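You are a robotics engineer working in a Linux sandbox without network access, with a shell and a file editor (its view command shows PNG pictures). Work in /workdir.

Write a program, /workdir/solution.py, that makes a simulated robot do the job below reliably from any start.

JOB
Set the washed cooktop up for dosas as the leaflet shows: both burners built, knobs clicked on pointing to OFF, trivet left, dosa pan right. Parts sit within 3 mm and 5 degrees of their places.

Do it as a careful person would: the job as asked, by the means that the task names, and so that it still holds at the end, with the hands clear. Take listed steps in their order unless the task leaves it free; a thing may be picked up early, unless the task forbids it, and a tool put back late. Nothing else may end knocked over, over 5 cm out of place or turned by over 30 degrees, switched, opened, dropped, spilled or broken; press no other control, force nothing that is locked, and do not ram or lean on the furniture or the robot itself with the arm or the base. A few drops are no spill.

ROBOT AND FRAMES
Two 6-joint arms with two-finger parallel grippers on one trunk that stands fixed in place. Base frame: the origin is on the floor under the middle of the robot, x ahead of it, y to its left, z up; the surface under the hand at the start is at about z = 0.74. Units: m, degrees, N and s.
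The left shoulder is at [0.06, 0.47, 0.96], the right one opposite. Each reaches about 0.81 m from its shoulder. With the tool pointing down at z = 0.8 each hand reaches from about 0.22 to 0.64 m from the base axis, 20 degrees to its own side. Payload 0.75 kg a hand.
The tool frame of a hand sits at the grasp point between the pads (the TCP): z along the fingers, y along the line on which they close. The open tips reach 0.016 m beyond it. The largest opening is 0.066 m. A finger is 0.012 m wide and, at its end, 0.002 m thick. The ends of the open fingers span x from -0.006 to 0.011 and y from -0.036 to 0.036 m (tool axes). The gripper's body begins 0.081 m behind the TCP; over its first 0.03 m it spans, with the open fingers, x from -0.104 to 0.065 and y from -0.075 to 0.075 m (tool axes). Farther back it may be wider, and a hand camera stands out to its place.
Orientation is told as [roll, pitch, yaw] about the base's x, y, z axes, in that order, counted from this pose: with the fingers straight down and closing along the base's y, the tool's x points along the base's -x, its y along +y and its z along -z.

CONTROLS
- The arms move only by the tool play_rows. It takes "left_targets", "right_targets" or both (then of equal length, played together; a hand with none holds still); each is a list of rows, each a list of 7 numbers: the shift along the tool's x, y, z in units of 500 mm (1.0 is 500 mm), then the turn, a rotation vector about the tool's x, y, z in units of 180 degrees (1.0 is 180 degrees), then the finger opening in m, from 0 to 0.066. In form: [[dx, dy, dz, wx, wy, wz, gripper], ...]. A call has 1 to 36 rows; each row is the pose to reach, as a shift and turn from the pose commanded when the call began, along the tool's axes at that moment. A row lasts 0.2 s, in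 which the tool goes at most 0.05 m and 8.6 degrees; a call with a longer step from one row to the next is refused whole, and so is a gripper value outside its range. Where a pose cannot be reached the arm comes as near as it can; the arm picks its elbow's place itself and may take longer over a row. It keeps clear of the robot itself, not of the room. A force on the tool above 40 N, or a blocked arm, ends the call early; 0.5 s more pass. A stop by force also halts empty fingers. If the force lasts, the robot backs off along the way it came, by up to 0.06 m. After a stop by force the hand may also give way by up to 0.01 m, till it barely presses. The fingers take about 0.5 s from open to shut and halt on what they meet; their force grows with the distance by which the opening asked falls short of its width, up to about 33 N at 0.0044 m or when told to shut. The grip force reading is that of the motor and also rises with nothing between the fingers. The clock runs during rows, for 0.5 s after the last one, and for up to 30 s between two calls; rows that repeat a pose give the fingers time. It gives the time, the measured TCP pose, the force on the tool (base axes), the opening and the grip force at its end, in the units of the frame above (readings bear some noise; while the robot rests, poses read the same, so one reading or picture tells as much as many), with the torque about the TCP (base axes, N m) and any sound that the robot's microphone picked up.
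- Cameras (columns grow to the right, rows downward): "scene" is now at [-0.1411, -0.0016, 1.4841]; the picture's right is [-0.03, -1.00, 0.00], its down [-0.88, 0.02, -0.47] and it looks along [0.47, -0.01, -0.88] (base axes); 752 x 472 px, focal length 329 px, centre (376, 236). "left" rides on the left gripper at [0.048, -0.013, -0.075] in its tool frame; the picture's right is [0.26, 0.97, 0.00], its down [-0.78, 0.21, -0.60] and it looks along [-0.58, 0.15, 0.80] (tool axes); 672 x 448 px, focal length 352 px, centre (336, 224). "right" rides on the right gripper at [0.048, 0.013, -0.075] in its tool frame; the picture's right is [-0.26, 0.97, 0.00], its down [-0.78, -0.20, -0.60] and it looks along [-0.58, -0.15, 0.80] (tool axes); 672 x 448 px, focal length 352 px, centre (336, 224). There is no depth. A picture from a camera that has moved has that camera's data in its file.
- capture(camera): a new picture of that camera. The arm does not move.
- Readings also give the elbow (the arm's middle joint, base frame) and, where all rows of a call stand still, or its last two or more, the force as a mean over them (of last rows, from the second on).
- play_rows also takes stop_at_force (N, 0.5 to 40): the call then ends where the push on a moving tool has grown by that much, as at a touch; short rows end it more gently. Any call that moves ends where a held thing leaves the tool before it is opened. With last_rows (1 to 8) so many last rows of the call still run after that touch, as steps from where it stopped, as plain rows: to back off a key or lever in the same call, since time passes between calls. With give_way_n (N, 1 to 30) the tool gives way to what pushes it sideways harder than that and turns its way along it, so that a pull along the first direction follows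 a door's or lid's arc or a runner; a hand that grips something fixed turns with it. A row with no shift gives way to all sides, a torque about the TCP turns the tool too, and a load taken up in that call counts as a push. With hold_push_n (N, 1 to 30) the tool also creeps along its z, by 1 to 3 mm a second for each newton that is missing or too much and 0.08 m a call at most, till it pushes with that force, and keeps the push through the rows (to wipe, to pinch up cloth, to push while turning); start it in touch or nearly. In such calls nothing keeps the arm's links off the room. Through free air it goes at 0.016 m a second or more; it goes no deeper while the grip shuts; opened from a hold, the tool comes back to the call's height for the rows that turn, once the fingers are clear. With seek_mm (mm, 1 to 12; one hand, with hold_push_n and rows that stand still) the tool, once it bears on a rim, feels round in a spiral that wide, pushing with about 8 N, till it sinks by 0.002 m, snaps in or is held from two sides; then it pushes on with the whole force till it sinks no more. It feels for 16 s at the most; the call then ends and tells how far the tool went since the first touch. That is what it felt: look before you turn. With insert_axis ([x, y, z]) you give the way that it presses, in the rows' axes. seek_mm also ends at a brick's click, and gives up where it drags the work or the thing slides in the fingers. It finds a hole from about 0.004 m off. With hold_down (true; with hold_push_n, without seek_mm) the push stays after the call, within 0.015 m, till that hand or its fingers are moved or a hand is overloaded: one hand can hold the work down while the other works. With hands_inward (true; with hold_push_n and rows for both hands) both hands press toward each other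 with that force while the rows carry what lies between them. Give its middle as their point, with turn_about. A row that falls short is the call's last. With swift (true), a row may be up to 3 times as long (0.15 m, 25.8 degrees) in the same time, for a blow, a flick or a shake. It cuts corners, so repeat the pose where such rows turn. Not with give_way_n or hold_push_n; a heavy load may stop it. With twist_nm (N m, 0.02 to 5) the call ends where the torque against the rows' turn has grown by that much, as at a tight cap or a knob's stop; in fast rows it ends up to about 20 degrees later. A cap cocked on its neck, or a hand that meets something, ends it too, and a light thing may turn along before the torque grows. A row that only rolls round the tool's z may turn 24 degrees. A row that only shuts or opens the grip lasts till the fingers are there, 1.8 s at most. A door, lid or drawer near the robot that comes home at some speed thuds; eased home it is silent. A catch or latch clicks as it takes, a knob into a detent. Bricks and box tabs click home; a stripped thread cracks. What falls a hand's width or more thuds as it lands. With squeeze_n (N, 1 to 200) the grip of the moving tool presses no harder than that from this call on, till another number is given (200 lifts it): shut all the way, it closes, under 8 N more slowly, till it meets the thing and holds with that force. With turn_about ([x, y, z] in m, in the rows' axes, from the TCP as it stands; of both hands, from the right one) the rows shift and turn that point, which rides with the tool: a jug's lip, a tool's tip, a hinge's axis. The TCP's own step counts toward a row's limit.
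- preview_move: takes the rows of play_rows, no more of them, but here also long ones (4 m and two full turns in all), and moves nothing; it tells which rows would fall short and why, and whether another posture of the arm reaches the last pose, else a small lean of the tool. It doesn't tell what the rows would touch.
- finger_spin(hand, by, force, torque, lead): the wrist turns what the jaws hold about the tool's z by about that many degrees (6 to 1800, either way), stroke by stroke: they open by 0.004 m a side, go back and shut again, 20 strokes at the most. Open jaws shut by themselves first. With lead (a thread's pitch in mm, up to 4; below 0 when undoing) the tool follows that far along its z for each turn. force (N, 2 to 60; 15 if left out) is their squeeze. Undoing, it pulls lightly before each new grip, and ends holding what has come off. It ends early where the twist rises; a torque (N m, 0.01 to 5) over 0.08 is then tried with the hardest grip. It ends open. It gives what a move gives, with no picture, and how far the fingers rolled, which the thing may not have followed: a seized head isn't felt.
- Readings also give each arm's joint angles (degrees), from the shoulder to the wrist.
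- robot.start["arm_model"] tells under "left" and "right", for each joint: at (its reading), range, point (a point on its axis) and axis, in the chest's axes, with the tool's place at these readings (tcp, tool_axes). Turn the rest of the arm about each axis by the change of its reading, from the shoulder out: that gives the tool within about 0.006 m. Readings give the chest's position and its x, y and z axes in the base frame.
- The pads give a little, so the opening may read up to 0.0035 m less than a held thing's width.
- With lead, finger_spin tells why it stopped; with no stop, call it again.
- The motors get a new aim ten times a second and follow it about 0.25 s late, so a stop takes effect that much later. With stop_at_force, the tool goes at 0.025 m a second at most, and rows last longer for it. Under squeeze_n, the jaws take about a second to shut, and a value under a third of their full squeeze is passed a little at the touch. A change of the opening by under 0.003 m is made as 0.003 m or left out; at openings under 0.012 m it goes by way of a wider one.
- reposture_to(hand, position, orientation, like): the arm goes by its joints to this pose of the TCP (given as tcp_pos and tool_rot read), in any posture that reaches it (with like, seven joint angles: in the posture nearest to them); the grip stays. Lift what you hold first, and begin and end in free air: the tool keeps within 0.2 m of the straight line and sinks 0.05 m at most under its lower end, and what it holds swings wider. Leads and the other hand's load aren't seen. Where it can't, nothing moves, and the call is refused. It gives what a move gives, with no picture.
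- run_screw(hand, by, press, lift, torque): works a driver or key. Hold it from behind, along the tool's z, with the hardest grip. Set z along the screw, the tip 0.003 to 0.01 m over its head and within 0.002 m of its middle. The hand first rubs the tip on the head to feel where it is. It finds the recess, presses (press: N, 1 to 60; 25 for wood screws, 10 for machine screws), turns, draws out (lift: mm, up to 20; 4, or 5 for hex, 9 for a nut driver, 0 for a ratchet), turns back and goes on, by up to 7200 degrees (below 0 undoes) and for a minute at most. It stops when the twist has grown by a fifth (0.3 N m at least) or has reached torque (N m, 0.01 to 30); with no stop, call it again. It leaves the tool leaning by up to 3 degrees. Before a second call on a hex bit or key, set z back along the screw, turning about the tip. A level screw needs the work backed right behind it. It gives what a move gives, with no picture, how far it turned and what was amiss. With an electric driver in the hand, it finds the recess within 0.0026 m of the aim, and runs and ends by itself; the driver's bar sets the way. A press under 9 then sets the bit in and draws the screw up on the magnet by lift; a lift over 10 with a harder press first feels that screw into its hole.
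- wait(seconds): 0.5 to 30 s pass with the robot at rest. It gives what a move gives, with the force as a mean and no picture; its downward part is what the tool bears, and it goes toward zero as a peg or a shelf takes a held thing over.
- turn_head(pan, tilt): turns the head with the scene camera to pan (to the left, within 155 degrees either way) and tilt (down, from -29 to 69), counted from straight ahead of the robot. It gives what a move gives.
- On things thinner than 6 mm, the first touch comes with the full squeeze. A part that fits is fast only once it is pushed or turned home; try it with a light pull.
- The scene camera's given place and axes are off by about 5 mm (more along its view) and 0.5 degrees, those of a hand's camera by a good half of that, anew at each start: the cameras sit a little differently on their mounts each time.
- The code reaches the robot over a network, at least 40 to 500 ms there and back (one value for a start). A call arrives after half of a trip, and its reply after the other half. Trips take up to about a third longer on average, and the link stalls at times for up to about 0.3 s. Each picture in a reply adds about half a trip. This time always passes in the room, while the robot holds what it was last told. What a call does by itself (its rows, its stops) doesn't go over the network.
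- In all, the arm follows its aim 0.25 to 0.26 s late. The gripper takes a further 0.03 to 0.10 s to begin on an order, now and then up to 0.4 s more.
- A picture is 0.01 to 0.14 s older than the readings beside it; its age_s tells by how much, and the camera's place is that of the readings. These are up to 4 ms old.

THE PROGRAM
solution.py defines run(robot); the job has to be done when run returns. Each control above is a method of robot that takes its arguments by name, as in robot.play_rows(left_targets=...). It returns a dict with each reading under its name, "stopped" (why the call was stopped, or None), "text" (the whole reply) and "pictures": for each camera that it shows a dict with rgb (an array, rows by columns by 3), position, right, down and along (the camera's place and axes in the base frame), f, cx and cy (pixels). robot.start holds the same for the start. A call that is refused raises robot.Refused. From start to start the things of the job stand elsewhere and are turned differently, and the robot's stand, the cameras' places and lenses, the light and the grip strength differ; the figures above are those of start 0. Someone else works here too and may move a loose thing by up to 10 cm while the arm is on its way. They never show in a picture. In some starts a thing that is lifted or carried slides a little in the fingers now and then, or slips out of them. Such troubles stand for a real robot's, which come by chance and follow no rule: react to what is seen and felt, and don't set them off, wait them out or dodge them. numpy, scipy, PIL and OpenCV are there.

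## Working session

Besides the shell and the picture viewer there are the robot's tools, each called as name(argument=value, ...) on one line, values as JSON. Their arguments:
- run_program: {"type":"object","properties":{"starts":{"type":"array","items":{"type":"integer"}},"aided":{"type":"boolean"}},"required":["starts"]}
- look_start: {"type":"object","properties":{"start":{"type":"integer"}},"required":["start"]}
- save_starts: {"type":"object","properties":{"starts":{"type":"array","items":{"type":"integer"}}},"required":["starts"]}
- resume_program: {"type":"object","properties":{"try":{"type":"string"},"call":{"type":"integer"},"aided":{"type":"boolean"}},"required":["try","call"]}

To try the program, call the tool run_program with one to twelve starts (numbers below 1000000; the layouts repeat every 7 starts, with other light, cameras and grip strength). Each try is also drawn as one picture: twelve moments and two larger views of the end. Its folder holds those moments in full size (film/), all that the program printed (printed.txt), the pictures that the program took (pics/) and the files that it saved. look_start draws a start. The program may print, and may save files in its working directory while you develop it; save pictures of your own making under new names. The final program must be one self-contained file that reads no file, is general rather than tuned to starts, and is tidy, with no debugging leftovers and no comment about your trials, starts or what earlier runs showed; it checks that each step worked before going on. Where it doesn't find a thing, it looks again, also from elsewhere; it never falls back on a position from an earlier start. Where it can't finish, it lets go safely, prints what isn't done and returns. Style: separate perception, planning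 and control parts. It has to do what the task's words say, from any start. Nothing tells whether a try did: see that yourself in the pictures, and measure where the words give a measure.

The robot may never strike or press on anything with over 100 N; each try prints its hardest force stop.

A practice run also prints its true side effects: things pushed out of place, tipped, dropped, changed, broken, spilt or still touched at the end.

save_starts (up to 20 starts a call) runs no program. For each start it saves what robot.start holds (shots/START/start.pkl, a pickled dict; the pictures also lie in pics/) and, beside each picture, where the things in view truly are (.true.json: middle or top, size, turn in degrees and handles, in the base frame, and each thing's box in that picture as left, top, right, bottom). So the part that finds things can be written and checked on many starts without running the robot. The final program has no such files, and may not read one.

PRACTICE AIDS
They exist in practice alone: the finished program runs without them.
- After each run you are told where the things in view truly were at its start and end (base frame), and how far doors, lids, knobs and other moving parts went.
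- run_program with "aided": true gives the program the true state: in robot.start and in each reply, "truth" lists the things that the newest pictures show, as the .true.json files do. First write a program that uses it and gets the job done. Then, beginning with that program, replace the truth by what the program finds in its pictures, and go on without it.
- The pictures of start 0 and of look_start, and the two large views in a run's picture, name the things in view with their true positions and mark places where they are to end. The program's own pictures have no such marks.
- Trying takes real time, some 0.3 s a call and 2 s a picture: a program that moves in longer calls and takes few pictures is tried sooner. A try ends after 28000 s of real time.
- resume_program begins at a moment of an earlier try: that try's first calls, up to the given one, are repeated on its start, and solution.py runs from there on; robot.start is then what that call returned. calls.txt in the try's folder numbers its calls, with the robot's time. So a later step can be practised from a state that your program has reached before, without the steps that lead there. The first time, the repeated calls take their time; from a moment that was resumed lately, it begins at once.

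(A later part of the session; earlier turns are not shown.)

```bash
cd /workdir/dev; cat p1_edges.py p2_gripper.py p3_kinematics.py
```

```text
from p0_geometry import *  #dev

# ======================================================================================
# Perception 1: fitting the outline of a known shape to the edges in a picture.
# ======================================================================================

GREY, YELLOW = 0, 1
DIRECTIONS = 16


@dataclass
class Outline:
    """Edge points of a shape. `sign` is +1 where the picture is brighter on the `out` side,
    -1 where it is darker there and 0 where it may be either."""
    points: np.ndarray
    tangent: np.ndarray
    out: np.ndarray
    sign: np.ndarray
    channel: np.ndarray
    weight: np.ndarray

    @staticmethod
    def of(points, tangent, out, sign, channel=GREY, weight=1.0):
        count = len(points)
        return Outline(points, np.broadcast_to(tangent, (count, 3)), np.broadcast_to(out, (count, 3)),
                       np.full(count, sign), np.full(count, channel), np.full(count, weight))

    @staticmethod
    def join(outlines):
        return Outline(*(np.concatenate(column) for column in zip(*(vars(o).values() for o in outlines))))

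    def __getitem__(self, keep):
        return Outline(*(column[keep] for column in vars(self).values()))

    def __len__(self):
        return len(self.points)

    def moved(self, frame):
        axes = frame[:3, :3].T
        return Outline(apply(frame, self.points), self.tangent @ axes, self.out @ axes,
                       self.sign, self.channel, self.weight)


class Picture:
    """A camera picture; `blocked` marks the pixels that the robot itself covers."""

    def __init__(self, data):
        self.focal = float(data["f"])
        self.centre = np.array([data["cx"] - 0.5, data["cy"] - 0.5])
        left, _, right = np.linalg.svd(np.array([data["right"], data["down"], data["along"]], float).T)
        self.camera = pose(data["position"], left @ right)
        self.prepare(data["rgb"])

    def with_pixels(self, rgb):
        other = copy.copy(self)
        other.prepare(rgb)
        return other

    def prepare(self, rgb):
        self.rgb = np.uint8(rgb)
        self.height, self.width = self.rgb.shape[:2]
        self.blocked = np.zeros((self.height, self.width), np.uint8)
        colour = self.rgb.astype(np.float32)
        grey = cv2.GaussianBlur(colour @ np.float32([0.33, 0.45, 0.22]), (0, 0), 0.7)
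        self.white = float(np.percentile(grey[::4, ::4], 90))
        smooth = cv2.GaussianBlur(colour, (0, 0), 0.9)
        yellow = 200 * (smooth[..., 0] - smooth[..., 2]) / (smooth[..., 0] + smooth[..., 2] + 40)
        self.channels = [grey * np.float32(200 / self.white), yellow]
        self.scales = [cv2.GaussianBlur(self.channels[GREY], (0, 0), 2) * 0.035 + 1.2, np.full_like(yellow, 5.0)]
        self._maps = {}

    def project(self, points):
        """Pixels of points that are given in the camera's frame."""
        return self.centre + self.focal * points[..., :2] / np.maximum(points[..., 2:], 1e-3)

    def rays(self, pixels):
        plane = (np.asarray(pixels, float) - self.centre) / self.focal
        return np.concatenate([plane, np.ones_like(plane[..., :1])], -1)

    def sample(self, image, pixels):
        flat = np.float32(pixels).reshape(len(pixels), -1, 2)
        values = cv2.remap(image, flat[..., 0], flat[..., 1], cv2.INTER_LINEAR, borderMode=cv2.BORDER_REPLICATE)
        return values.reshape(pixels.shape[:-1])

    def shows(self, pixels, mask=None, border=3):
        column, row = np.moveaxis(np.rint(np.clip(pixels, -1, 9999)).astype(np.int32), -1, 0)
        inside = (column >= border) & (column < self.width - border) & (row >= border) & (row < self.height - border)
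        mask = self.blocked if mask is None else mask
        return inside & (mask[np.clip(row, 0, self.height - 1), np.clip(column, 0, self.width - 1)] == 0)

    def edge_maps(self, channel, radius):
        """For each direction, how well an edge that faces that way shows within `radius` pixels;
        the second half of the stack is for edges of either sign."""
        if (channel, 0) not in self._maps:
            image = cv2.GaussianBlur(self.channels[channel], (0, 0), 0.7)
            across, down = (cv2.Sobel(image, cv2.CV_32F, *axis, scale=1 / 8) for axis in ((1, 0), (0, 1)))
            size = np.hypot(across, down) + 1e-6
            strength = size ** 2 / (size ** 2 + self.scales[channel] ** 2)
            maps = []
            for angle in np.arange(DIRECTIONS) * 2 * np.pi / DIRECTIONS:
                facing = (across * np.float32(np.cos(angle)) + down * np.float32(np.sin(angle))) / size
                maps.append(np.uint8(255 * strength * np.clip((facing - 0.82) / 0.14, 0, 1)))
            half = DIRECTIONS // 2
            self._maps[channel, 0] = maps + [np.maximum(maps[i], maps[i + half]) for i in range(half)]
        if (channel, radius) not in self._maps:
            kernel = cv2.getStructuringElement(cv2.MORPH_ELLIPSE, (2 * radius + 1,) * 2)
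            self._maps[channel, radius] = np.array([cv2.dilate(m, kernel) for m in self._maps[channel, 0]])
        return self._maps[channel, radius]


@dataclass
class Fit:
    """A shape's pose in the camera's frame, with the share of its outline that was found there."""
    pose: np.ndarray
    covariance: np.ndarray
    support: float = 0.0
    length: float = 0.0
    surprise: float = 0.0

    @property
    def merit(self):
        return self.support - 0.004 * self.surprise ** 2


class Trace:
    """An outline as it falls on the picture: pixels, normals, and their change with a nudge."""

    def __init__(self, picture, outline, placed, mask=None, whole=False, most=np.inf, step=2.5):
        points = apply(placed, outline.points)
        pixels = picture.project(points)
        keep = np.flatnonzero((points[:, 2] > 0.02) & (whole | picture.shows(pixels, mask)))
        keep = keep[np.linspace(0, len(keep) - 1, min(len(keep), most)).astype(int)]
        outline, points, pixels = outline[keep], points[keep], pixels[keep]
        depth = points[:, 2]
        slope = np.zeros((len(points), 2, 3))
        slope[:, 0, 0] = slope[:, 1, 1] = 1
        slope[:, :, 2] = -points[:, :2] / depth[:, None]
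        slope = (slope * (picture.focal / depth)[:, None, None]) @ placed[:3, :3]
        along = np.einsum("nij,nj->ni", slope, outline.tangent)
        normal = unit(np.c_[along[:, 1], -along[:, 0]])
        normal *= np.where(np.einsum("ni,nij,nj->n", normal, slope, outline.out) < 0, -1, 1)[:, None]
        self.outline, self.points, self.pixels, self.normal = outline, points, pixels, normal
        self.weight = outline.weight * np.minimum(np.linalg.norm(along, axis=1) / step, 1.0)
        self.motion = np.concatenate([slope, np.cross(outline.points[:, None], slope)], axis=2)
        self.across = np.einsum("ni,nij->nj", normal, self.motion)


def nearest_edges(picture, trace, reach):
    """For each point: the offset along its normal to the likeliest edge, and how clear that edge is."""
    offsets = np.arange(-np.ceil(reach) - 2, np.ceil(reach) + 2.1, 0.5)
    along = trace.normal[:, ::-1] * [1, -1]
    pixels = (trace.pixels[:, None, None] + offsets[None, :, None, None] * trace.normal[:, None, None]
              + np.array([-1.2, 0, 1.2])[None, None, :, None] * along[:, None, None])
    slope = np.zeros((len(pixels), len(offsets) - 2))
    for channel in np.unique(trace.outline.channel):
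        these = trace.outline.channel == channel
        profile = picture.sample(picture.channels[channel], pixels[these]).mean(2)
        scale = picture.sample(picture.scales[channel], trace.pixels[these][:, None])
        slope[these] = (profile[:, 2:] - profile[:, :-2]) / scale
    sign = trace.outline.sign[:, None]
    slope = np.where(sign == 0, np.abs(slope), np.maximum(slope * sign, 0))
    slope = cv2.GaussianBlur(slope, (5, 1), 0.9)
    before, middle, after = slope[:, :-2], slope[:, 1:-1], slope[:, 2:]
    place = offsets[2:-2] + 0.25 * (after - before) / np.maximum(2 * middle - before - after, 1e-6)
    clear = np.where((middle >= before) & (middle > after), middle ** 2 / (middle ** 2 + 1), 0)
    best = np.argmax(clear * middle ** 0.25 * np.exp(-(place / reach) ** 2), axis=1)
    rows = np.arange(len(best))
    return np.clip(place[rows, best], -2 * reach, 2 * reach), clear[rows, best]


def refine(picture, shape, start, expected, covariance, mask=None, reaches=(6, 4, 3, 2, 1.5, 1.5)):
    """Pulls the shape's outline from `start` onto the picture's edges, held by what was expected."""
    placed, stiffness = start, np.linalg.inv(covariance)
    slack = max(1.2, shape.roughness * picture.focal / norm(start[:3, 3]))
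    for reach in np.maximum(reaches, 1.25 * slack):
        trace = Trace(picture, shape.outline(inverse(placed)[:3, 3]), placed, mask)
        if len(trace.pixels) < 8:
            return Fit(expected, covariance)
        offset, clear = nearest_edges(picture, trace, reach)
        gone, step = difference(expected, placed), np.zeros(6)
        for _ in range(4):
            miss = offset - trace.across @ step
            weight = trace.weight * clear / (1 + (miss / (0.4 * reach)) ** 2) ** 2 / (0.5 * reach) ** 2
            information = (trace.across.T * weight) @ trace.across + stiffness
            step = np.linalg.solve(information, (trace.across.T * weight) @ offset - stiffness @ gone)
        placed = placed @ nudge(step)
    found = np.minimum(1.6 * clear, 1) * np.exp(-(miss / slack) ** 2)
    gone = difference(expected, placed)
    length = float(trace.weight.sum())
    return Fit(placed, np.linalg.inv(information), float(found @ trace.weight) / (length + 5), length,
               float(np.sqrt(gone @ stiffness @ gone)))


def edge_strength(picture, trace, pixels, radius):
    """How well each of the trace's points lies on an edge, for each set of pixels in `pixels`."""
    sign = trace.outline.sign
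    facing = trace.normal * np.where(sign < 0, -1, 1)[:, None]
    layer = np.rint(np.arctan2(facing[:, 1], facing[:, 0]) * DIRECTIONS / (2 * np.pi)).astype(int) % DIRECTIONS
    layer = np.where(sign == 0, DIRECTIONS + layer % (DIRECTIONS // 2), layer)
    column = np.clip(np.rint(pixels[..., 0]).astype(np.int32), 0, picture.width - 1)
    row = np.clip(np.rint(pixels[..., 1]).astype(np.int32), 0, picture.height - 1)
    strength = np.zeros(row.shape, np.float32)
    for channel in np.unique(trace.outline.channel):
        these = trace.outline.channel == channel
        strength[:, these] = picture.edge_maps(channel, radius)[layer[these], row[:, these], column[:, these]]
    return strength / 255


def guesses(picture, shape, expected, covariance, mask, count):
    """The poses within the expected spread at which the outline matches best, on a coarse grid."""
    trace = Trace(picture, shape.outline(inverse(expected)[:3, 3]), expected, mask, most=160)
    if len(trace.pixels) < 8:
        return [], 0
    root = np.linalg.cholesky(covariance)
    share = np.sqrt(trace.weight / trace.weight.sum())[:, None]
    _, sizes, axes = np.linalg.svd(share * trace.across @ root, full_matrices=False)
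    for radius in (2, 3, 4, 6, 8, 11):
        halves = np.floor(2.6 * sizes / radius + 0.4).astype(int)
        if np.prod(2.0 * halves + 1) < 16000:
            break
    grid = np.stack(np.meshgrid(*(np.arange(-h, h + 1) * radius / max(s, 1e-9) for h, s in zip(halves, sizes))), -1)
    grid = grid.reshape(-1, 6)
    grid = grid[np.linalg.norm(grid, axis=1) < 3.3]
    deltas = grid @ axes @ root.T
    pixels = np.float32(trace.pixels) + (np.float32(deltas) @ np.float32(trace.motion).reshape(-1, 6).T
                                         ).reshape(len(grid), -1, 2)
    score = edge_strength(picture, trace, pixels, radius) @ trace.weight / trace.weight.sum() - 0.006 * (grid ** 2).sum(1)
    best = []
    for _ in range(count if radius < 6 else 3 * count):
        index = np.argmax(score)
        if np.isfinite(score[index]):
            best.append(expected @ nudge(deltas[index]))
        score[np.linalg.norm((grid - grid[index]) * sizes, axis=1) < 1.8 * radius] = -np.inf
    return best, radius


def locate(picture, shape, expected, covariance, mask=None, count=4):
    """Finds the shape near its expected pose (camera frame); `covariance` is in the shape's axes."""
    starts, radius = guesses(picture, shape, expected, covariance, mask, count)
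    reaches = [r for r in (14, 10, 7, 5, 3.5) if r <= 1.8 * radius] + [2.5, 2, 1.5, 1.5]
    fits = [refine(picture, shape, start, expected, covariance, mask, reaches) for start in starts]
    return max(fits, key=lambda fit: fit.merit, default=Fit(expected, covariance))


def circle(radius, height, sign, channel=GREY, weight=1.0, step=1.2 * MM, centre=(0, 0), arc=(0, 360)):
    count = int(np.clip(radius * (arc[1] - arc[0]) * DEG / step, 12, 300))
    angle = (arc[0] + (np.arange(count) + 0.5) * (arc[1] - arc[0]) / count) * DEG
    out = np.c_[np.cos(angle), np.sin(angle), 0 * angle]
    tangent = np.cross(UP, out) * radius * (arc[1] - arc[0]) * DEG / count
    return Outline.of(out * radius + [*centre, height], tangent, out, sign, channel, weight)


def segment(first, last, out, sign, channel=GREY, weight=1.0, step=1.2 * MM, trim=0.6 * MM):
    first, last = np.asarray(first, float), np.asarray(last, float)
    length, along = norm(last - first) - 2 * trim, unit(last - first)
    count = max(1, int(round(length / step)))
    points = first + (trim + (np.arange(count)[:, None] + 0.5) * length / count) * along
    return Outline.of(points, along * length / count, out, sign, channel, weight)


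def chain(corners, sign, **options):
    """The sides between level corners that run counter-clockwise round a thing."""
    corners = np.asarray(corners, float)
    return Outline.join([segment(a, b, np.cross(b - a, UP), sign, **options) for a, b in zip(corners, corners[1:])])


def rectangle(x0, x1, y0, y1, height, sign, **options):
    return chain([(x, y, height) for x, y in ((x0, y0), (x1, y0), (x1, y1), (x0, y1), (x0, y0))], sign, **options)


def flanks(lower, upper, eye, sign, channel=GREY, weight=1.0, centre=(0, 0)):
    """The two silhouette lines of an upright cone between two (radius, height) pairs."""
    slope = (lower[0] - upper[0]) / (upper[1] - lower[1])
    towards = eye[:2] - centre
    cosine = (lower[0] + slope * (lower[1] - eye[2])) / max(norm(towards), 1e-6)
    lines = []
    for side in (-1, 1) if abs(cosine) < 0.98 else ():
        angle = np.arctan2(towards[1], towards[0]) + side * np.arccos(cosine)
        out = np.array([np.cos(angle), np.sin(angle), 0])
        ends = [out * radius + [*centre, height] for radius, height in (lower, upper)]
        lines.append(segment(*ends, out + slope * UP, sign, channel, weight, step=MM))
    return lines


def prism(corners, low, high, eye, sign, **options):
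    """The silhouette of a counter-clockwise polygon that is drawn out along z."""
    corners = np.asarray(corners, float)
    following = np.roll(corners, -1, 0)
    outs = unit(np.cross(np.c_[following - corners, np.zeros(len(corners))], UP))
    facing = ((eye[:2] - corners) * outs[:, :2]).sum(1) > 0
    lines = []
    for index, (first, last, out) in enumerate(zip(corners, following, outs)):
        for height, cap in ((low, -1), (high, 1)):
            if facing[index] != (cap * (eye[2] - height) > 0) and norm(last - first) > 1.5 * MM:
                lines.append(segment((*first, height), (*last, height), out + cap * UP, sign, **options))
        if facing[index] != facing[index - 1] and high - low > 4 * MM:
            lines.append(segment((*first, low), (*first, high), out + outs[index - 1], sign, **options))
    return lines


def silhouette(core, half_width, half_height, eye, side):
    """The outer (side 1) or inner (side -1) silhouette of a level bar of oval section round a core line."""
    out = unit(core.out)
    normal = unit(np.cross(core.tangent, eye - core.points))
    normal *= side * np.where((normal * out).sum(1, keepdims=True) < 0, -1, 1)
    sideways, upward = half_width * (normal * out).sum(1, keepdims=True), half_height * normal[:, 2:]
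    offset = (half_width * sideways * out + half_height * upward * UP) / np.hypot(sideways, upward)
    return replace(core, points=core.points + offset, out=normal)


def tinted(outline, sign, weight=1.0):
    """The same edges as they show in yellowness, which tells a grey thing from its shadow."""
    return Outline.of(outline.points, outline.tangent, outline.out, sign, YELLOW, weight)


class Lathe:
    """A body of revolution, from its counter-clockwise (radius, height) profile in mm."""
    CELL = 0.25

    def __init__(self, profile, rims, step=1.2 * MM):
        self.profile = np.array(profile, float) * MM
        self.rims, self.step = rims, step
        cells = np.int32(np.rint(np.array(profile) / self.CELL))
        inside = np.zeros(cells.max(0)[::-1] + 2, np.uint8)
        cv2.fillPoly(inside, [cells], 1)
        self.inside = cv2.erode(inside, np.ones((3, 3), np.uint8))
        self.inside[0] = 0
        self.steps = np.geomspace(1.2 * MM, 2.2 * self.profile.max(), 26)

    def pierced(self, points, directions):
        samples = (points[:, None] + self.steps[:, None] * unit(directions)[:, None]) / (self.CELL * MM)
        row = np.clip(np.rint(samples[..., 2]), 0, self.inside.shape[0] - 1).astype(int)
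        column = np.minimum(np.rint(np.hypot(samples[..., 0], samples[..., 1])), self.inside.shape[1] - 1).astype(int)
        return self.inside[row, column].any(1)

    def outline(self, eye, sign, channel=GREY, inner_weight=0.5):
        """Silhouettes take the given sign and channel; edges within the body may have either sign."""
        sides = np.roll(self.profile, -1, 0) - self.profile
        normals = unit(sides[:, ::-1] * [1, -1])
        lines = []
        for index in self.rims:
            rim = circle(*self.profile[index], sign, channel, step=self.step)
            radial, upward = normals[index] + normals[index - 1]
            rim.out = rim.out * radial + UP * upward
            lines.append(rim)
        for corner, side in zip(self.profile, sides):
            if side[1] > 3 * MM:
                lines += flanks(corner, corner + side, eye, sign, channel)
        edges = Outline.join(lines)
        edges = edges[~self.pierced(edges.points, eye - edges.points)]
        inner = self.pierced(edges.points, edges.points - eye)
        edges.sign[inner], edges.channel[inner] = 0, GREY
        edges.weight[inner] *= inner_weight
        return edges
from p1_edges import *  #dev

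SIDES = {"left": 1, "right": -1}
MOUNT_SPREAD = spread((2.0, 2.0, 4.5), 0.3)


def nominal_mount(side):
    """The hand camera's pose in the tool frame, as built."""
    axes = Rotation.from_euler("ZYZ", [165.167 * side, 36.6, -90], degrees=True).as_matrix()
    return pose((0.0484, -0.0127 * side, -0.0744), axes)


def paint_hull(mask, picture, points):
    """Marks the convex hull of points that are given in the camera's frame."""
    near = 0.01
    ahead, behind = points[points[:, 2] >= near], points[points[:, 2] < near]
    if len(ahead) == 0:
        return
    share = (ahead[:, None, 2:] - near) / (ahead[:, None, 2:] - behind[None, :, 2:])
    cuts = ahead[:, None] + share * (behind[None] - ahead[:, None])
    pixels = np.clip(picture.project(np.vstack([ahead, cuts.reshape(-1, 3)])), -3e4, 3e4)
    cv2.fillConvexPoly(mask, cv2.convexHull(np.int32(np.rint(pixels))), 1)


def widened(mask, radius):
    return cv2.dilate(mask, cv2.getStructuringElement(cv2.MORPH_ELLIPSE, (2 * radius + 1,) * 2))


class Fingers:
    """Both fingers in the tool frame. Their points are (x, outward from the pad, z) in mm."""
    roughness = 0.0
    TIP = ((9.0, -0.25, 16), (-0.6, -0.25, 16))
    FRONT = ((-0.6, -0.25, 16), (-21.05, 5.5, -40))
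    RIDGE = ((8.97, 2.54, 16), (16.4, 18.5, -20.8))
    BLADE = TIP + (RIDGE[0], (20.3, 26.8, -40), (21, 4, -40), (-30, 8, -64), (-25, 27, -50))
    KNUCKLE = tuple((x, y, z) for y in (4, 25) for x, z in
                    ((21, -40), (27, -43.5), (30, -50), (28, -57), (21, -62), (8, -72), (-25, -66)))

    def __init__(self, gap):
        self.gap = gap

    def points(self, corners, side):
        return (np.array(corners) * MM + [0, self.gap / 2, 0]) * [1, side, 1]

    def outline(self, eye):
        lines = []
        for side in (-1, 1):
            lines.append(segment(*self.points(self.RIDGE, side), (0.5, side, 0.5), 1))
            if side * eye[1] < self.gap / 2 - 4 * MM:
                lines.append(segment(*self.points(self.TIP, side), UP, 1, weight=3.0, step=0.6 * MM))
                lines.append(segment(*self.points(self.FRONT, side), (-1, 0, 0), 1))
        return Outline.join(lines)

    def cover(self, picture, placed):
        mask = np.zeros_like(picture.blocked)
        for side in (-1, 1):
            for corners in (self.BLADE, self.KNUCKLE):
                paint_hull(mask, picture, apply(placed, self.points(corners, side)))
        return mask
from p2_gripper import *  #dev

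# ======================================================================================
# The arms' kinematics. Joints, in degrees: waist, shoulder, elbow, forearm roll, wrist, tool roll.
# ======================================================================================

UPPER_ARM, ELBOW_BEND = math.hypot(0.3, 0.06), math.degrees(math.atan2(0.06, 0.3))
FOREARM, HAND = 0.3, 0.1997
JOINT_RANGE = np.array([(-170, 170), (-100, 68), (22, 172), (-155, 155), (12, 122), (-168, 168)], float)
TOOL_IN_WRIST = np.array([[0.0, 0.0, 1.0], [0.0, 1.0, 0.0], [-1.0, 0.0, 0.0]])


class Linkage:
    """One arm's ideal chain from the shoulder to the TCP."""

    def __init__(self, side, shoulder):
        self.side, self.shoulder = side, np.asarray(shoulder, float)

    def tool(self, joints):
        waist, shoulder, elbow, roll, wrist, spin = joints
        heading = rot_z(-self.side * waist)
        forearm = heading @ rot_y(shoulder + elbow - 90)
        hand = forearm @ rot_x(-self.side * roll) @ rot_y(wrist) @ rot_x(-self.side * spin)
        upper = heading @ rot_y(shoulder + ELBOW_BEND)
        position = self.shoulder + UPPER_ARM * upper[:, 2] + FOREARM * forearm[:, 0] + HAND * hand[:, 0]
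        return pose(position, hand @ TOOL_IN_WRIST)

    def joints(self, tool):
        """The joints for a tool pose; beyond its reach the arm is stretched out toward it."""
        x, y, z = tool[:3, 3] - HAND * tool[:3, 2] - self.shoulder
        reach = min(max(math.sqrt(x * x + y * y + z * z), 0.02), UPPER_ARM + FOREARM - 1e-6)
        heading, rise = math.atan2(y, x) / DEG, math.atan2(z, math.hypot(x, y)) / DEG
        lift = math.acos((UPPER_ARM ** 2 + reach ** 2 - FOREARM ** 2) / (2 * UPPER_ARM * reach)) / DEG
        pitch = math.acos((FOREARM ** 2 + reach ** 2 - UPPER_ARM ** 2) / (2 * FOREARM * reach)) / DEG - rise
        shoulder = 90 - rise - lift - ELBOW_BEND
        hand = (rot_z(heading) @ rot_y(pitch)).T @ tool[:3, :3] @ TOOL_IN_WRIST.T
        roll, spin = math.atan2(hand[1, 0], -hand[2, 0]) / DEG, math.atan2(hand[0, 1], hand[0, 2]) / DEG
        wrist = math.acos(max(-1.0, min(1.0, hand[0, 0]))) / DEG
        return np.array([-self.side * heading, shoulder, pitch + 90 - shoulder,
                         -self.side * roll, wrist, -self.side * spin])

    def jacobian(self, joints):
        """The TCP's shift for each degree of each joint."""
        here = self.tool(joints)[:3, 3]
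        return np.array([(self.tool(joints + 0.01 * step)[:3, 3] - here) / 0.01 for step in np.eye(6)]).T


def joint_margin(joints):
    """Degrees between the joints and the nearest end of their working ranges."""
    return float(min((joints - JOINT_RANGE[:, 0]).min(), (JOINT_RANGE[:, 1] - joints).min()))


def gravity_sag(joints):
    """How far the arm's own weight turns each soft joint from its aim."""
    pitch = (joints[1] + joints[2] - 90) * DEG
    upper, fore, hand = math.sin((joints[1] + ELBOW_BEND) * DEG), math.cos(pitch), math.cos(pitch + joints[4] * DEG)
    return np.array([0, 0.96 * upper + 0.59 * fore + 0.15 * hand, 0.57 * fore + 0.12 * hand, 0, 0.07, 0])


def joint_friction(joints):
    """How far each joint trails its aim through friction."""
    return np.array([0.24, 0.25 + 0.44 * abs(gravity_sag(joints)[1]), 0.47, 0.17, 0.13, 0.32])
```

```bash
cd /workdir/dev; cat p5_world.py p6_search.py p7_paths.py
```

```text
from p4_shapes import *  #dev

# ======================================================================================
# Perception 3: one Kalman filter for the poses of the things and the errors of arms and cameras.
# ======================================================================================

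FIT_FLOOR = spread(0.15, 0.05)


def leeway(shape, shift_mm, lean_deg, yaw_deg):
    """The spread of a part's pose; a round part's yaw doesn't matter."""
    return spread(shift_mm, (lean_deg, lean_deg, yaw_deg if shape.period else 0.05))


def slack(held, shift_mm, turn_deg):
    """The spread of a held part's pose, from how it may shift and turn about the fingertips, in tool axes."""
    return carry_spread(spread(shift_mm, turn_deg), inverse(held) @ pose((0.004, 0, 0.008))) + FIT_FLOOR


class HeadCamera:
    name, least_merit = "scene", 1.3
    prior = spread((5, 5, 8), 0.5)

    def __init__(self):
        self.errors = np.zeros(6)

    def viewpoint(self, picture, errors):
        return picture.camera @ nudge(errors)


class Hand:
    """Where a hand and its camera truly are. `errors` holds the joints' zero offsets, the flex of shoulder
    and elbow, fixed nudges of the arm's foot and tool, and a nudge that only holds near the present posture."""
    least_merit = 1.15
    FOOT, TOOL, LOCAL = slice(8, 14), slice(14, 20), slice(20, 26)
    LOCAL_SPREAD = spread(0.45, 0.15)
    prior = block_diag(np.diag([1.5, 1.3, 1.3, 2.5, 2.5, 3.2, 0.25, 0.3]) ** 2,
                       spread((3, 3, 2), 0.1), spread(0.8, 0.25), LOCAL_SPREAD)

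    def __init__(self, name, start):
        self.name, self.side = name, SIDES[name]
        self.linkage = Linkage(self.side, np.add(start["chest position"], start["arm_model"][name]["point"][1]))
        self.told_mount = inverse(read_tool(start, name)) @ Picture(start["pictures"][name]).camera
        self.mount = nominal_mount(self.side)
        self.errors = np.zeros(len(self.prior))
        self.last_joints = np.zeros(6)

    def offsets(self, joints, errors):
        return errors[:6] + np.r_[0, errors[6:8], 0, 0, 0] * gravity_sag(joints)

    def tool(self, joints, errors=None):
        errors = self.errors if errors is None else errors
        ideal = self.linkage.tool(joints + self.offsets(joints, errors))
        return nudge(errors[self.FOOT]) @ ideal @ nudge(errors[self.TOOL] + errors[self.LOCAL])

    def joints_for(self, tool):
        """The joint readings at which the hand truly has this pose."""
        foot, tip = nudge(self.errors[self.FOOT]), nudge(self.errors[self.TOOL] + self.errors[self.LOCAL])
        ideal = self.linkage.joints(inverse(foot) @ tool @ inverse(tip))
        return ideal - self.offsets(ideal, self.errors)

    def joints_in(self, picture):
        return self.linkage.joints(picture.camera @ inverse(self.told_mount))

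    def viewpoint(self, picture, errors):
        return self.tool(self.joints_in(picture), errors) @ self.mount

    def find_mount(self, pictures, gap):
        """Fits the camera's seat to the fingers, which stay dark while the background changes."""
        backdrop = pictures[0].with_pixels(np.percentile([picture.rgb for picture in pictures], 80, axis=0))
        expected = inverse(nominal_mount(self.side))
        covariance = carry_spread(MOUNT_SPREAD, inverse(expected))
        fit = locate(backdrop, Fingers(gap), expected, covariance, count=6)
        for _ in range(2):
            fit = refine(backdrop, Fingers(gap), fit.pose, expected, covariance, reaches=(8, 5, 3, 2, 1.5, 1.5))
        log("mount", self.name, fit.support, difference(inverse(expected), inverse(fit.pose)) / U6)  #dev
        if fit.support > 0.6:
            self.mount = inverse(fit.pose)
        return fit.support > 0.6


def read_tool(readings, name):
    rotation = Rotation.from_euler("xyz", readings[name + "_tool_rot"], degrees=True).as_matrix()
    return pose(readings[name + "_tcp_pos"], rotation @ FINGERS_DOWN)


@dataclass(eq=False)
class Thing:
    """`pose` is in the base frame (None while unknown), but in the tool frame while a hand holds it."""
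    shape: object
    pose: np.ndarray = None
    holder: Hand = None
    prior = np.zeros((6, 6))


@dataclass
class View:
    picture: Picture
    camera: object
    gap: float = 0.0

    @property
    def eye(self):
        return self.camera.viewpoint(self.picture, self.camera.errors)


class World:
    def __init__(self, start, shapes):
        self.head = HeadCamera()
        self.hands = {name: Hand(name, start) for name in SIDES}
        self.cooktop = Thing(Cooktop())
        self.parts = [Thing(shape) for shape in shapes]
        self.cameras = [self.head, *self.hands.values()]
        members = self.cameras + [self.cooktop] + self.parts
        ends = np.cumsum([len(member.prior) for member in members])
        self.span = {member: np.arange(end - len(member.prior), end) for member, end in zip(members, ends)}
        self.covariance = block_diag(*(member.prior for member in members))

    @property
    def table_height(self):
        return self.cooktop.pose[2, 3] - Cooktop.ABOVE_TABLE

    def put(self, thing, where, covariance, holder=None):
        """Starts a thing's estimate afresh. That of a free part is relative to the cooktop."""
        thing.pose, thing.holder = where, holder
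        own, cooktop = self.span[thing], self.span[self.cooktop]
        free = holder is None and thing is not self.cooktop
        tie = adjoint(inverse(where) @ self.cooktop.pose) if free else np.zeros((6, 6))
        self.covariance[own, :] = tie @ self.covariance[cooktop, :]
        self.covariance[:, own] = self.covariance[:, cooktop] @ tie.T
        self.loosen(thing, covariance)

    def loosen(self, thing, covariance):
        self.covariance[np.ix_(self.span[thing], self.span[thing])] += covariance

    def fade_local_error(self, hand, joints):
        kept = np.exp(-np.abs(joints - hand.last_joints).max() / 30)
        hand.last_joints = joints
        hand.errors[hand.LOCAL] *= kept
        local = self.span[hand][hand.LOCAL]
        self.covariance[local, :] *= kept
        self.covariance[:, local] *= kept
        self.covariance[np.ix_(local, local)] += (1 - kept ** 2) * hand.LOCAL_SPREAD

    def view(self, picture, camera, gap=0.0):
        if camera is not self.head:
            self.fade_local_error(camera, camera.joints_in(picture))
            picture.blocked = widened(Fingers(gap).cover(picture, inverse(camera.mount)), 4)
        return View(picture, camera, gap)

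    def relative(self, view, thing, errors):
        """The thing's pose in the camera's frame."""
        if thing.holder is not None:
            return inverse(thing.holder.mount) @ thing.pose
        return inverse(view.camera.viewpoint(view.picture, errors)) @ thing.pose

    def predict(self, view, thing):
        """Where the thing should show, how sure that is, and how it depends on the filter's state."""
        errors = view.camera.errors
        expected = self.relative(view, thing, errors)
        slopes = np.zeros((6, len(self.covariance)))
        slopes[:, self.span[thing]] = np.eye(6)
        if thing.holder is None:
            for index, step in zip(self.span[view.camera], np.eye(len(errors)) * 1e-5):
                slopes[:, index] = difference(expected, self.relative(view, thing, errors + step)) / 1e-5
        return expected, slopes @ self.covariance @ slopes.T + FIT_FLOOR, slopes

    def hidden(self, view, top, counts):
        """The pixels where the robot, or one of the things that count, may cover what ends at the height `top`."""
        mask, from_base = np.zeros_like(view.picture.blocked), inverse(view.eye)
        for other in filter(counts, [self.cooktop] + self.parts):
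            if other.pose is None or other.holder not in (None, view.camera):
                continue
            placed = other.pose if other.holder is None else view.eye @ inverse(other.holder.mount) @ other.pose
            for hull in other.shape.hulls:
                points = apply(placed, hull)
                if points[:, 2].max() > top - 0.002 and not (other is self.cooktop and top > placed[2, 3] - 0.02):
                    paint_hull(mask, view.picture, apply(from_base, points))
        if top < PLATFORM[0, 2] - 0.01:
            paint_hull(mask, view.picture, apply(from_base, PLATFORM))
        return widened(mask, 2) | view.picture.blocked

    def share_in_sight(self, view, thing):
        """How much of the thing's outline the picture should show."""
        expected = self.relative(view, thing, view.camera.errors)
        if expected[2, 3] < 0.02:
            return 0.0
        outline = thing.shape.outline(inverse(expected)[:3, 3])
        return len(Trace(view.picture, outline, expected, self.mask_for(view, thing)).pixels) / max(len(outline), 1)

    def mask_for(self, view, thing):
        expected = self.relative(view, thing, view.camera.errors)
        return self.hidden(view, (view.eye @ expected)[2, 3] + thing.shape.height, lambda other: other is not thing)

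    def match(self, view, thing):
        """How well the thing's outline fits the picture, without taking anything in."""
        return locate(view.picture, thing.shape, *self.predict(view, thing)[:2], self.mask_for(view, thing)).merit

    def observe(self, view, thing, strictness=1.0):
        """Looks for the thing where it is expected and, if it shows there, takes in what is seen."""
        expected, covariance, slopes = self.predict(view, thing)
        mask = self.mask_for(view, thing)
        fit = locate(view.picture, thing.shape, expected, covariance, mask)
        good = fit.support >= strictness * thing.shape.least_support and fit.length >= 12 and fit.surprise < 5.5
        log_fit(self, view, thing, expected, fit, mask, good)  #dev
        if not good:
            return None
        if fit.surprise > 0.5 and norm(difference(expected, fit.pose)[:3]) > 5 * MM:
            self.correct(self.covariance @ slopes.T @ np.linalg.solve(covariance, difference(expected, fit.pose)))
            expected, covariance, slopes = self.predict(view, thing)
            fit = refine(view.picture, thing.shape, fit.pose, expected, covariance, mask, (2, 1.5))
        gain = self.covariance @ slopes.T @ np.linalg.inv(covariance)
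        self.correct(gain @ difference(expected, fit.pose))
        self.covariance -= gain @ (covariance - fit.covariance) @ gain.T
        self.covariance = (self.covariance + self.covariance.T) / 2
        return fit

    def correct(self, step):
        for camera in self.cameras:
            camera.errors += step[self.span[camera]]
        for thing in [self.cooktop] + self.parts:
            if thing.pose is not None:
                thing.pose = thing.pose @ nudge(step[self.span[thing]])
from p5_world import *  #dev

# ======================================================================================
# Perception 4: searching a picture for parts whose place isn't known.
# ======================================================================================

TABLE_X, TABLE_Y, TILE = (0.15, 0.95), (-0.8, 0.7), 0.1


@dataclass
class Sighting:
    shape: Part
    pose: np.ndarray
    merit: float


def floors(world, points):
    """The height of the table or the cooktop at these points."""
    x, y, _ = apply(inverse(world.cooktop.pose), points).T
    on_top = (Cooktop.FRONT < x) & (x < Cooktop.BACK) & (np.abs(y) < Cooktop.HALF_WIDTH)
    return world.table_height + on_top * Cooktop.ABOVE_TABLE


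def scan_tile(world, view, shape, middle, mask):
    """The best-matching (score, pose) of a shape within one tile of the table or the cooktop."""
    picture, from_base = view.picture, inverse(view.eye)
    pixel_size = norm(apply(from_base, middle)) / picture.focal
    radius = int(np.clip(np.rint(3.2 * MM / pixel_size), 1, 5))
    steps = np.linspace(-TILE / 2, TILE / 2, int(TILE / (1.5 * radius * pixel_size)) + 2)
    places = middle + block(steps, steps, (0,))
    places = places[np.abs(floors(world, places) - middle[2]) < MM]
    places = places[picture.shows(picture.project(apply(from_base, places)), picture.blocked * 0, border=-60)]
    best = (0.0, None)
    for yaw in shape.scan_turns if len(places) else ():
        placed = from_base @ flat_pose(*middle, yaw)
        trace = Trace(picture, shape.outline(inverse(placed)[:3, 3]), placed, whole=True, most=90)
        if len(trace.pixels) < 8:
            continue
        pixels = picture.project(np.float32(trace.points) + np.float32((places - middle) @ from_base[:3, :3].T)[:, None])
        seen = picture.shows(pixels, mask) * trace.weight / trace.weight.sum()
        scores = (edge_strength(picture, trace, pixels, radius) * seen).sum(1) / np.maximum(seen.sum(1), 0.7)
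        if scores.max() > best[0]:
            best = (scores.max(), flat_pose(*places[scores.argmax()], yaw))
    return best


def sight(view, shape, near, mask):
    """Fits the shape close to a pose, whichever way it is turned."""
    covariance = spread((4, 4, 2), (0.6, 0.6, 8 if shape.period else 0.1))
    fits = [locate(view.picture, shape, inverse(view.eye) @ near @ flat_pose(0, 0, 0, yaw), covariance, mask, count=2)
            for yaw in range(0, shape.period or 1, 30)]
    fit = max(fits, key=lambda fit: fit.merit)
    whole = Trace(view.picture, shape.outline(inverse(fit.pose)[:3, 3]), fit.pose, whole=True).weight.sum()
    found = view.eye @ fit.pose
    merit = fit.support * min(fit.length / (0.6 * whole + 1e-6), 1) / shape.least_support
    return Sighting(shape, flat_pose(*found[:2, 3], near[2, 3], yaw_of(found)), merit)


def search(world, view, shape, near=None, reach=0.17, count=4):
    """Sightings of a shape anywhere in the picture, or within `reach` of a point."""
    tiles = block(np.arange(*TABLE_X, TILE), np.arange(*TABLE_Y, TILE), (0,)) + [TILE / 2, TILE / 2, 0]
    if near is not None:
        tiles = tiles[np.hypot(*(tiles - near)[:, :2].T) < reach + TILE / 2]
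    levels = {height: world.hidden(view, height + shape.height, lambda thing: thing is world.cooktop)
              for height in (world.table_height, world.cooktop.pose[2, 3])}
    peaks = [(*scan_tile(world, view, shape, tile + height * UP, mask), mask)
             for tile in tiles for height, mask in levels.items()
             if norm(tile + height * UP - view.eye[:3, 3]) < 14 * shape.radius + 0.6]
    tried, sightings = [], []
    for score, where, mask in sorted(peaks, key=lambda peak: -peak[0]):
        if score < 0.2 or len(tried) == count or taken(world, shape, where):
            continue
        if all(norm((where - other)[:3, 3]) > 0.015 for other in tried):
            found = sight(view, shape, where, mask)
            tried.append(found.pose)
            log("  sighting", shape.name, found.pose[:3, 3] / MM, score, found.merit)  #dev
            rivals = {type(part.shape): part.shape for part in world.parts
                      if 0.7 < part.shape.radius / shape.radius < 1.4 and type(part.shape) is not type(shape)}
            if found.merit >= view.camera.least_merit and all(
                    sight(view, rival, found.pose, mask).merit < found.merit for rival in rivals.values()):
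                sightings.append(found)
    return sorted(sightings, key=lambda sighting: -sighting.merit)


def taken(world, shape, where):
    """Whether a known part already lies there."""
    return any(norm((part.pose - where)[:2, 3]) < 0.55 * (part.shape.radius + shape.radius)
               and (type(part.shape) is type(shape) or abs(part.pose[2, 3] - where[2, 3]) < 0.004)
               for part in world.parts if part.pose is not None and part.holder is None)


def discover(world, view, near=None):
    """Searches a picture for the parts that are missing."""
    for kind in dict.fromkeys(type(part.shape) for part in world.parts if part.pose is None):
        missing = [part for part in world.parts if part.pose is None and type(part.shape) is kind]
        for sighting in search(world, view, missing[0].shape, near, count=2 + len(missing)):
            if missing and not taken(world, sighting.shape, sighting.pose):
                world.put(missing[0], sighting.pose, leeway(sighting.shape, (8, 8, 1.5), 0.4, 4))
                if world.observe(view, missing[0]):
                    log("found", sighting.shape.name, missing[0].pose[:3, 3] / MM, yaw_of(missing[0].pose), sighting.merit)  #dev
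                    missing.pop(0)
                else:
                    missing[0].pose = None
from p6_search import *  #dev

# ======================================================================================
# Planning 1: what stands in the way, and paths that keep clear of it.
# ======================================================================================

OPEN = 0.066


def lattice(xs, ys, zs, step=0.015):
    axes = [np.linspace(low, high, int(np.ceil((high - low) / step)) + 1) for low, high in (xs, ys, zs)]
    return block(*axes)


def shell(xs, ys, zs):
    points = lattice(xs, ys, zs)
    return points[np.isclose(points[:, :, None], np.array([xs, ys, zs])).any((1, 2))]


BODY = np.vstack([shell((-0.104, 0.065), (-0.075, 0.075), (-0.115, -0.081)),
                  shell((0.03, 0.07), (-0.035, 0.035), (-0.1, -0.066)),
                  lattice((-0.11, 0.07), (-0.06, 0.06), (-0.15, -0.15), 0.03),
                  lattice((-0.05, 0.05), (-0.05, 0.05), (-0.24, -0.24), 0.05)])


def finger_points(gap, shares=(0, 0.1, 0.2, 0.35, 0.5, 0.75, 1, 1.25)):
    """Points along the edges of both fingers, in the tool frame."""
    tip = np.array([(-0.6, 0, 16), (9, 0, 16), (9, 2.5, 16), (-0.6, 2.5, 16)])
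    root = np.array([(-21, 5, -40), (21, 5, -40), (21, 27, -40), (-21, 27, -40)])
    points = np.vstack([tip + share * (root - tip) for share in shares])
    return np.vstack([Fingers(gap).points(points, side) for side in (-1, 1)])


class Relief:
    """The height of the table and of all that stands on it, as a map."""
    CELL, CORNER, SIZE = 0.0025, np.array([-0.3, -1.0]), (600, 800)

    def __init__(self, world, without=()):
        cooktop = world.cooktop.pose
        self.heights = np.full(self.SIZE, world.table_height, np.float32)
        self.paint(apply(cooktop, Cooktop.hulls[0]))
        for y in (-Cooktop.BURNER_Y, Cooktop.BURNER_Y):
            self.paint(apply(cooktop, rim_points(Cooktop.WELL_RADIUS, Cooktop.SOCKET_TOP, 40, (0, y))), sunk=True)
            self.paint(apply(cooktop, rim_points(0.004, 0.017, 8, (Cooktop.DIAL_X, y))))
        for hull in Cooktop.SURROUNDINGS:
            self.paint(apply(cooktop, hull))
        for hull in (PLATFORM, *ARM_BASES):
            self.paint(hull)
        for part in world.parts:
            if part.pose is not None and part.holder is None and part not in without:
                for hull in part.shape.hulls:
                    self.paint(apply(part.pose, hull))
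        self._widened = {}

    def cells(self, points):
        return np.rint((points[..., :2] - self.CORNER) / self.CELL).astype(np.int32)

    def paint(self, hull, sunk=False):
        cells = self.cells(hull).clip(0, np.subtract(self.SIZE, 1))
        low, high = cells.min(0), cells.max(0) + 1
        patch, top = self.heights[low[0]:high[0], low[1]:high[1]], hull[:, 2].max()
        mask = np.zeros(patch.shape, np.uint8)
        cv2.fillConvexPoly(mask, cv2.convexHull(np.int32((cells - low)[:, ::-1])), 1)
        patch[(mask > 0) & (sunk | (patch < top))] = top

    def above(self, points, berth):
        """The points' heights over the highest thing within `berth` of each."""
        radius = round(berth / self.CELL)
        if radius not in self._widened:
            self._widened[radius] = widened(self.heights, radius)
        cells = self.cells(points).clip(0, np.subtract(self.SIZE, 1))
        return points[..., 2] - self._widened[radius][cells[..., 0], cells[..., 1]]


def leg_through(hand, tools):
    """The joints through tool poses that lie close together, or None if they leave the arm's range."""
    leg = [hand.joints_for(tool) for tool in tools]
    margins = [joint_margin(joints) for joints in leg]
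    if not min(margins) > min(margins[0] - 2, -4) or np.abs(np.diff(leg, axis=0)).max() > 60:
        return None
    return np.array(leg)


def straight(hand, first, last):
    shift, rotation = last[:3, 3] - first[:3, 3], turn_vector(first[:3, :3].T @ last[:3, :3])
    shares = np.linspace(0, 1, 2 + int(norm(shift) / 0.02 + norm(rotation) / 0.15))
    return leg_through(hand, [pose(first[:3, 3] + s * shift, first[:3, :3] @ turn(s * rotation)) for s in shares])


def sweep(hand, first, last, steady=False):
    """The joints from one pose to another at an even height; if `steady`, with no more tilting than is needed."""
    ends = [hand.joints_for(first), hand.joints_for(last)]
    if joint_margin(ends[1]) < -4:
        return None
    leg = []
    for share in np.linspace(0, 1, 3 + int(np.abs(ends[1] - ends[0]).max() / 5)):
        joints = ends[0] + share * (ends[1] - ends[0])
        tool = hand.tool(joints)
        if steady:
            wrist, level = apply(tool, (0, 0, -HAND)), unit(first[2, :3] + share * (last[2, :3] - first[2, :3]))
            axes = turn(np.cross(tool[:3, :3] @ level, UP)) @ tool[:3, :3]
            tool = pose(wrist + HAND * axes[:, 2], axes)
        tool[2, 3] = first[2, 3] + share * (last[2, 3] - first[2, 3])
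        evened = hand.joints_for(tool)
        leg.append(evened if joint_margin(evened) > -4 and np.abs(evened - joints).max() < 40 else joints)
    return np.array(leg)


def raised(hand, tool, height):
    """The pose lifted to a height, and drawn toward the shoulder where that is out of reach."""
    lifted = shifted(tool, UP * max(height - tool[2, 3], 0))
    inward = unit(hand.linkage.shoulder - apply(lifted, (0, 0, -HAND))) * [1, 1, 0]
    for back in np.arange(0, 0.1, 0.01):
        if joint_margin(hand.joints_for(shifted(lifted, back * inward))) > 0:
            return shifted(lifted, back * inward)
    return lifted


def route(hand, relief, first, last, carried=None, clearance=0.02):
    """Legs that lead up, across as low as is clear, and down again; None if there are none."""
    points = np.vstack([BODY, finger_points(OPEN)])
    if carried is not None:
        points = np.vstack([points, apply(carried.pose, carried.shape.skin)])
    height = min(first[2, 3], last[2, 3])
    while height < 1.25:
        start, end = raised(hand, first, height), raised(hand, last, height)
        legs = [straight(hand, first, start), sweep(hand, start, end, carried is not None), straight(hand, end, last)]
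        if any(leg is None for leg in legs):
            return None
        between = np.vstack([legs[1], (legs[1][1:] + legs[1][:-1]) / 2])
        room = min(relief.above(apply(hand.tool(joints), points), 0.015).min() for joints in between)
        if room >= clearance:
            return legs
        height += np.clip(clearance - room, 0.01, 0.03)
    return None


def way_out(relief, points, berth=0.0075):
    """The least level shift that brings these points out from under and beside whatever stands higher."""
    for distance in np.arange(0, 0.041, 0.005):
        shifts = [distance * rot_z(heading)[:, 0] for heading in range(0, 360, 20)]
        clear = [shift for shift in shifts if relief.above(points + shift, berth).min() > 0]
        if clear:
            return clear[np.argmax(np.array(clear) @ np.mean(clear, axis=0))]
    return np.zeros(3)


def tool_facing(heading, tilt, spin):
    """Tool axes with the fingers leaning by `tilt` toward `heading`, then rolled by `spin`."""
    return rot_z(heading) @ rot_y(-tilt) @ rot_z(spin) @ FINGERS_DOWN


def heading_to(hand, point):
    x, y = point[:2] - hand.linkage.shoulder[:2]
    return math.atan2(y, x) / DEG


def viewpoints(hand, relief, target, distance, elevation=80, heading=None):
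    """Tool poses, best first, from which the camera sees a point clear of the fingers."""
    sight = hand.mount[:3, :3] @ unit(np.array([0, -0.12, 1]))
    points, found = np.vstack([BODY, finger_points(OPEN)]), []
    for tilt in range(-30, 61, 10):
        for spin in range(-165, 166, 15):
            axes = tool_facing(heading_to(hand, target), tilt, spin)
            way = axes @ sight
            tool = pose(target - distance * way - axes @ hand.mount[:3, 3], axes)
            margin = joint_margin(hand.joints_for(tool))
            if margin > 3 and relief.above(apply(tool, points), 0.02).min() > 0.03:
                cost = abs(math.asin(-way[2]) / DEG - elevation) + 0.04 * abs(spin) + max(12 - margin, 0)
                if heading is not None:
                    cost += 0.3 * abs(wrap(math.atan2(way[1], way[0]) / DEG - heading))
                found.append((cost, tool))
    return [tool for _, tool in sorted(found, key=lambda entry: entry[0])]
```

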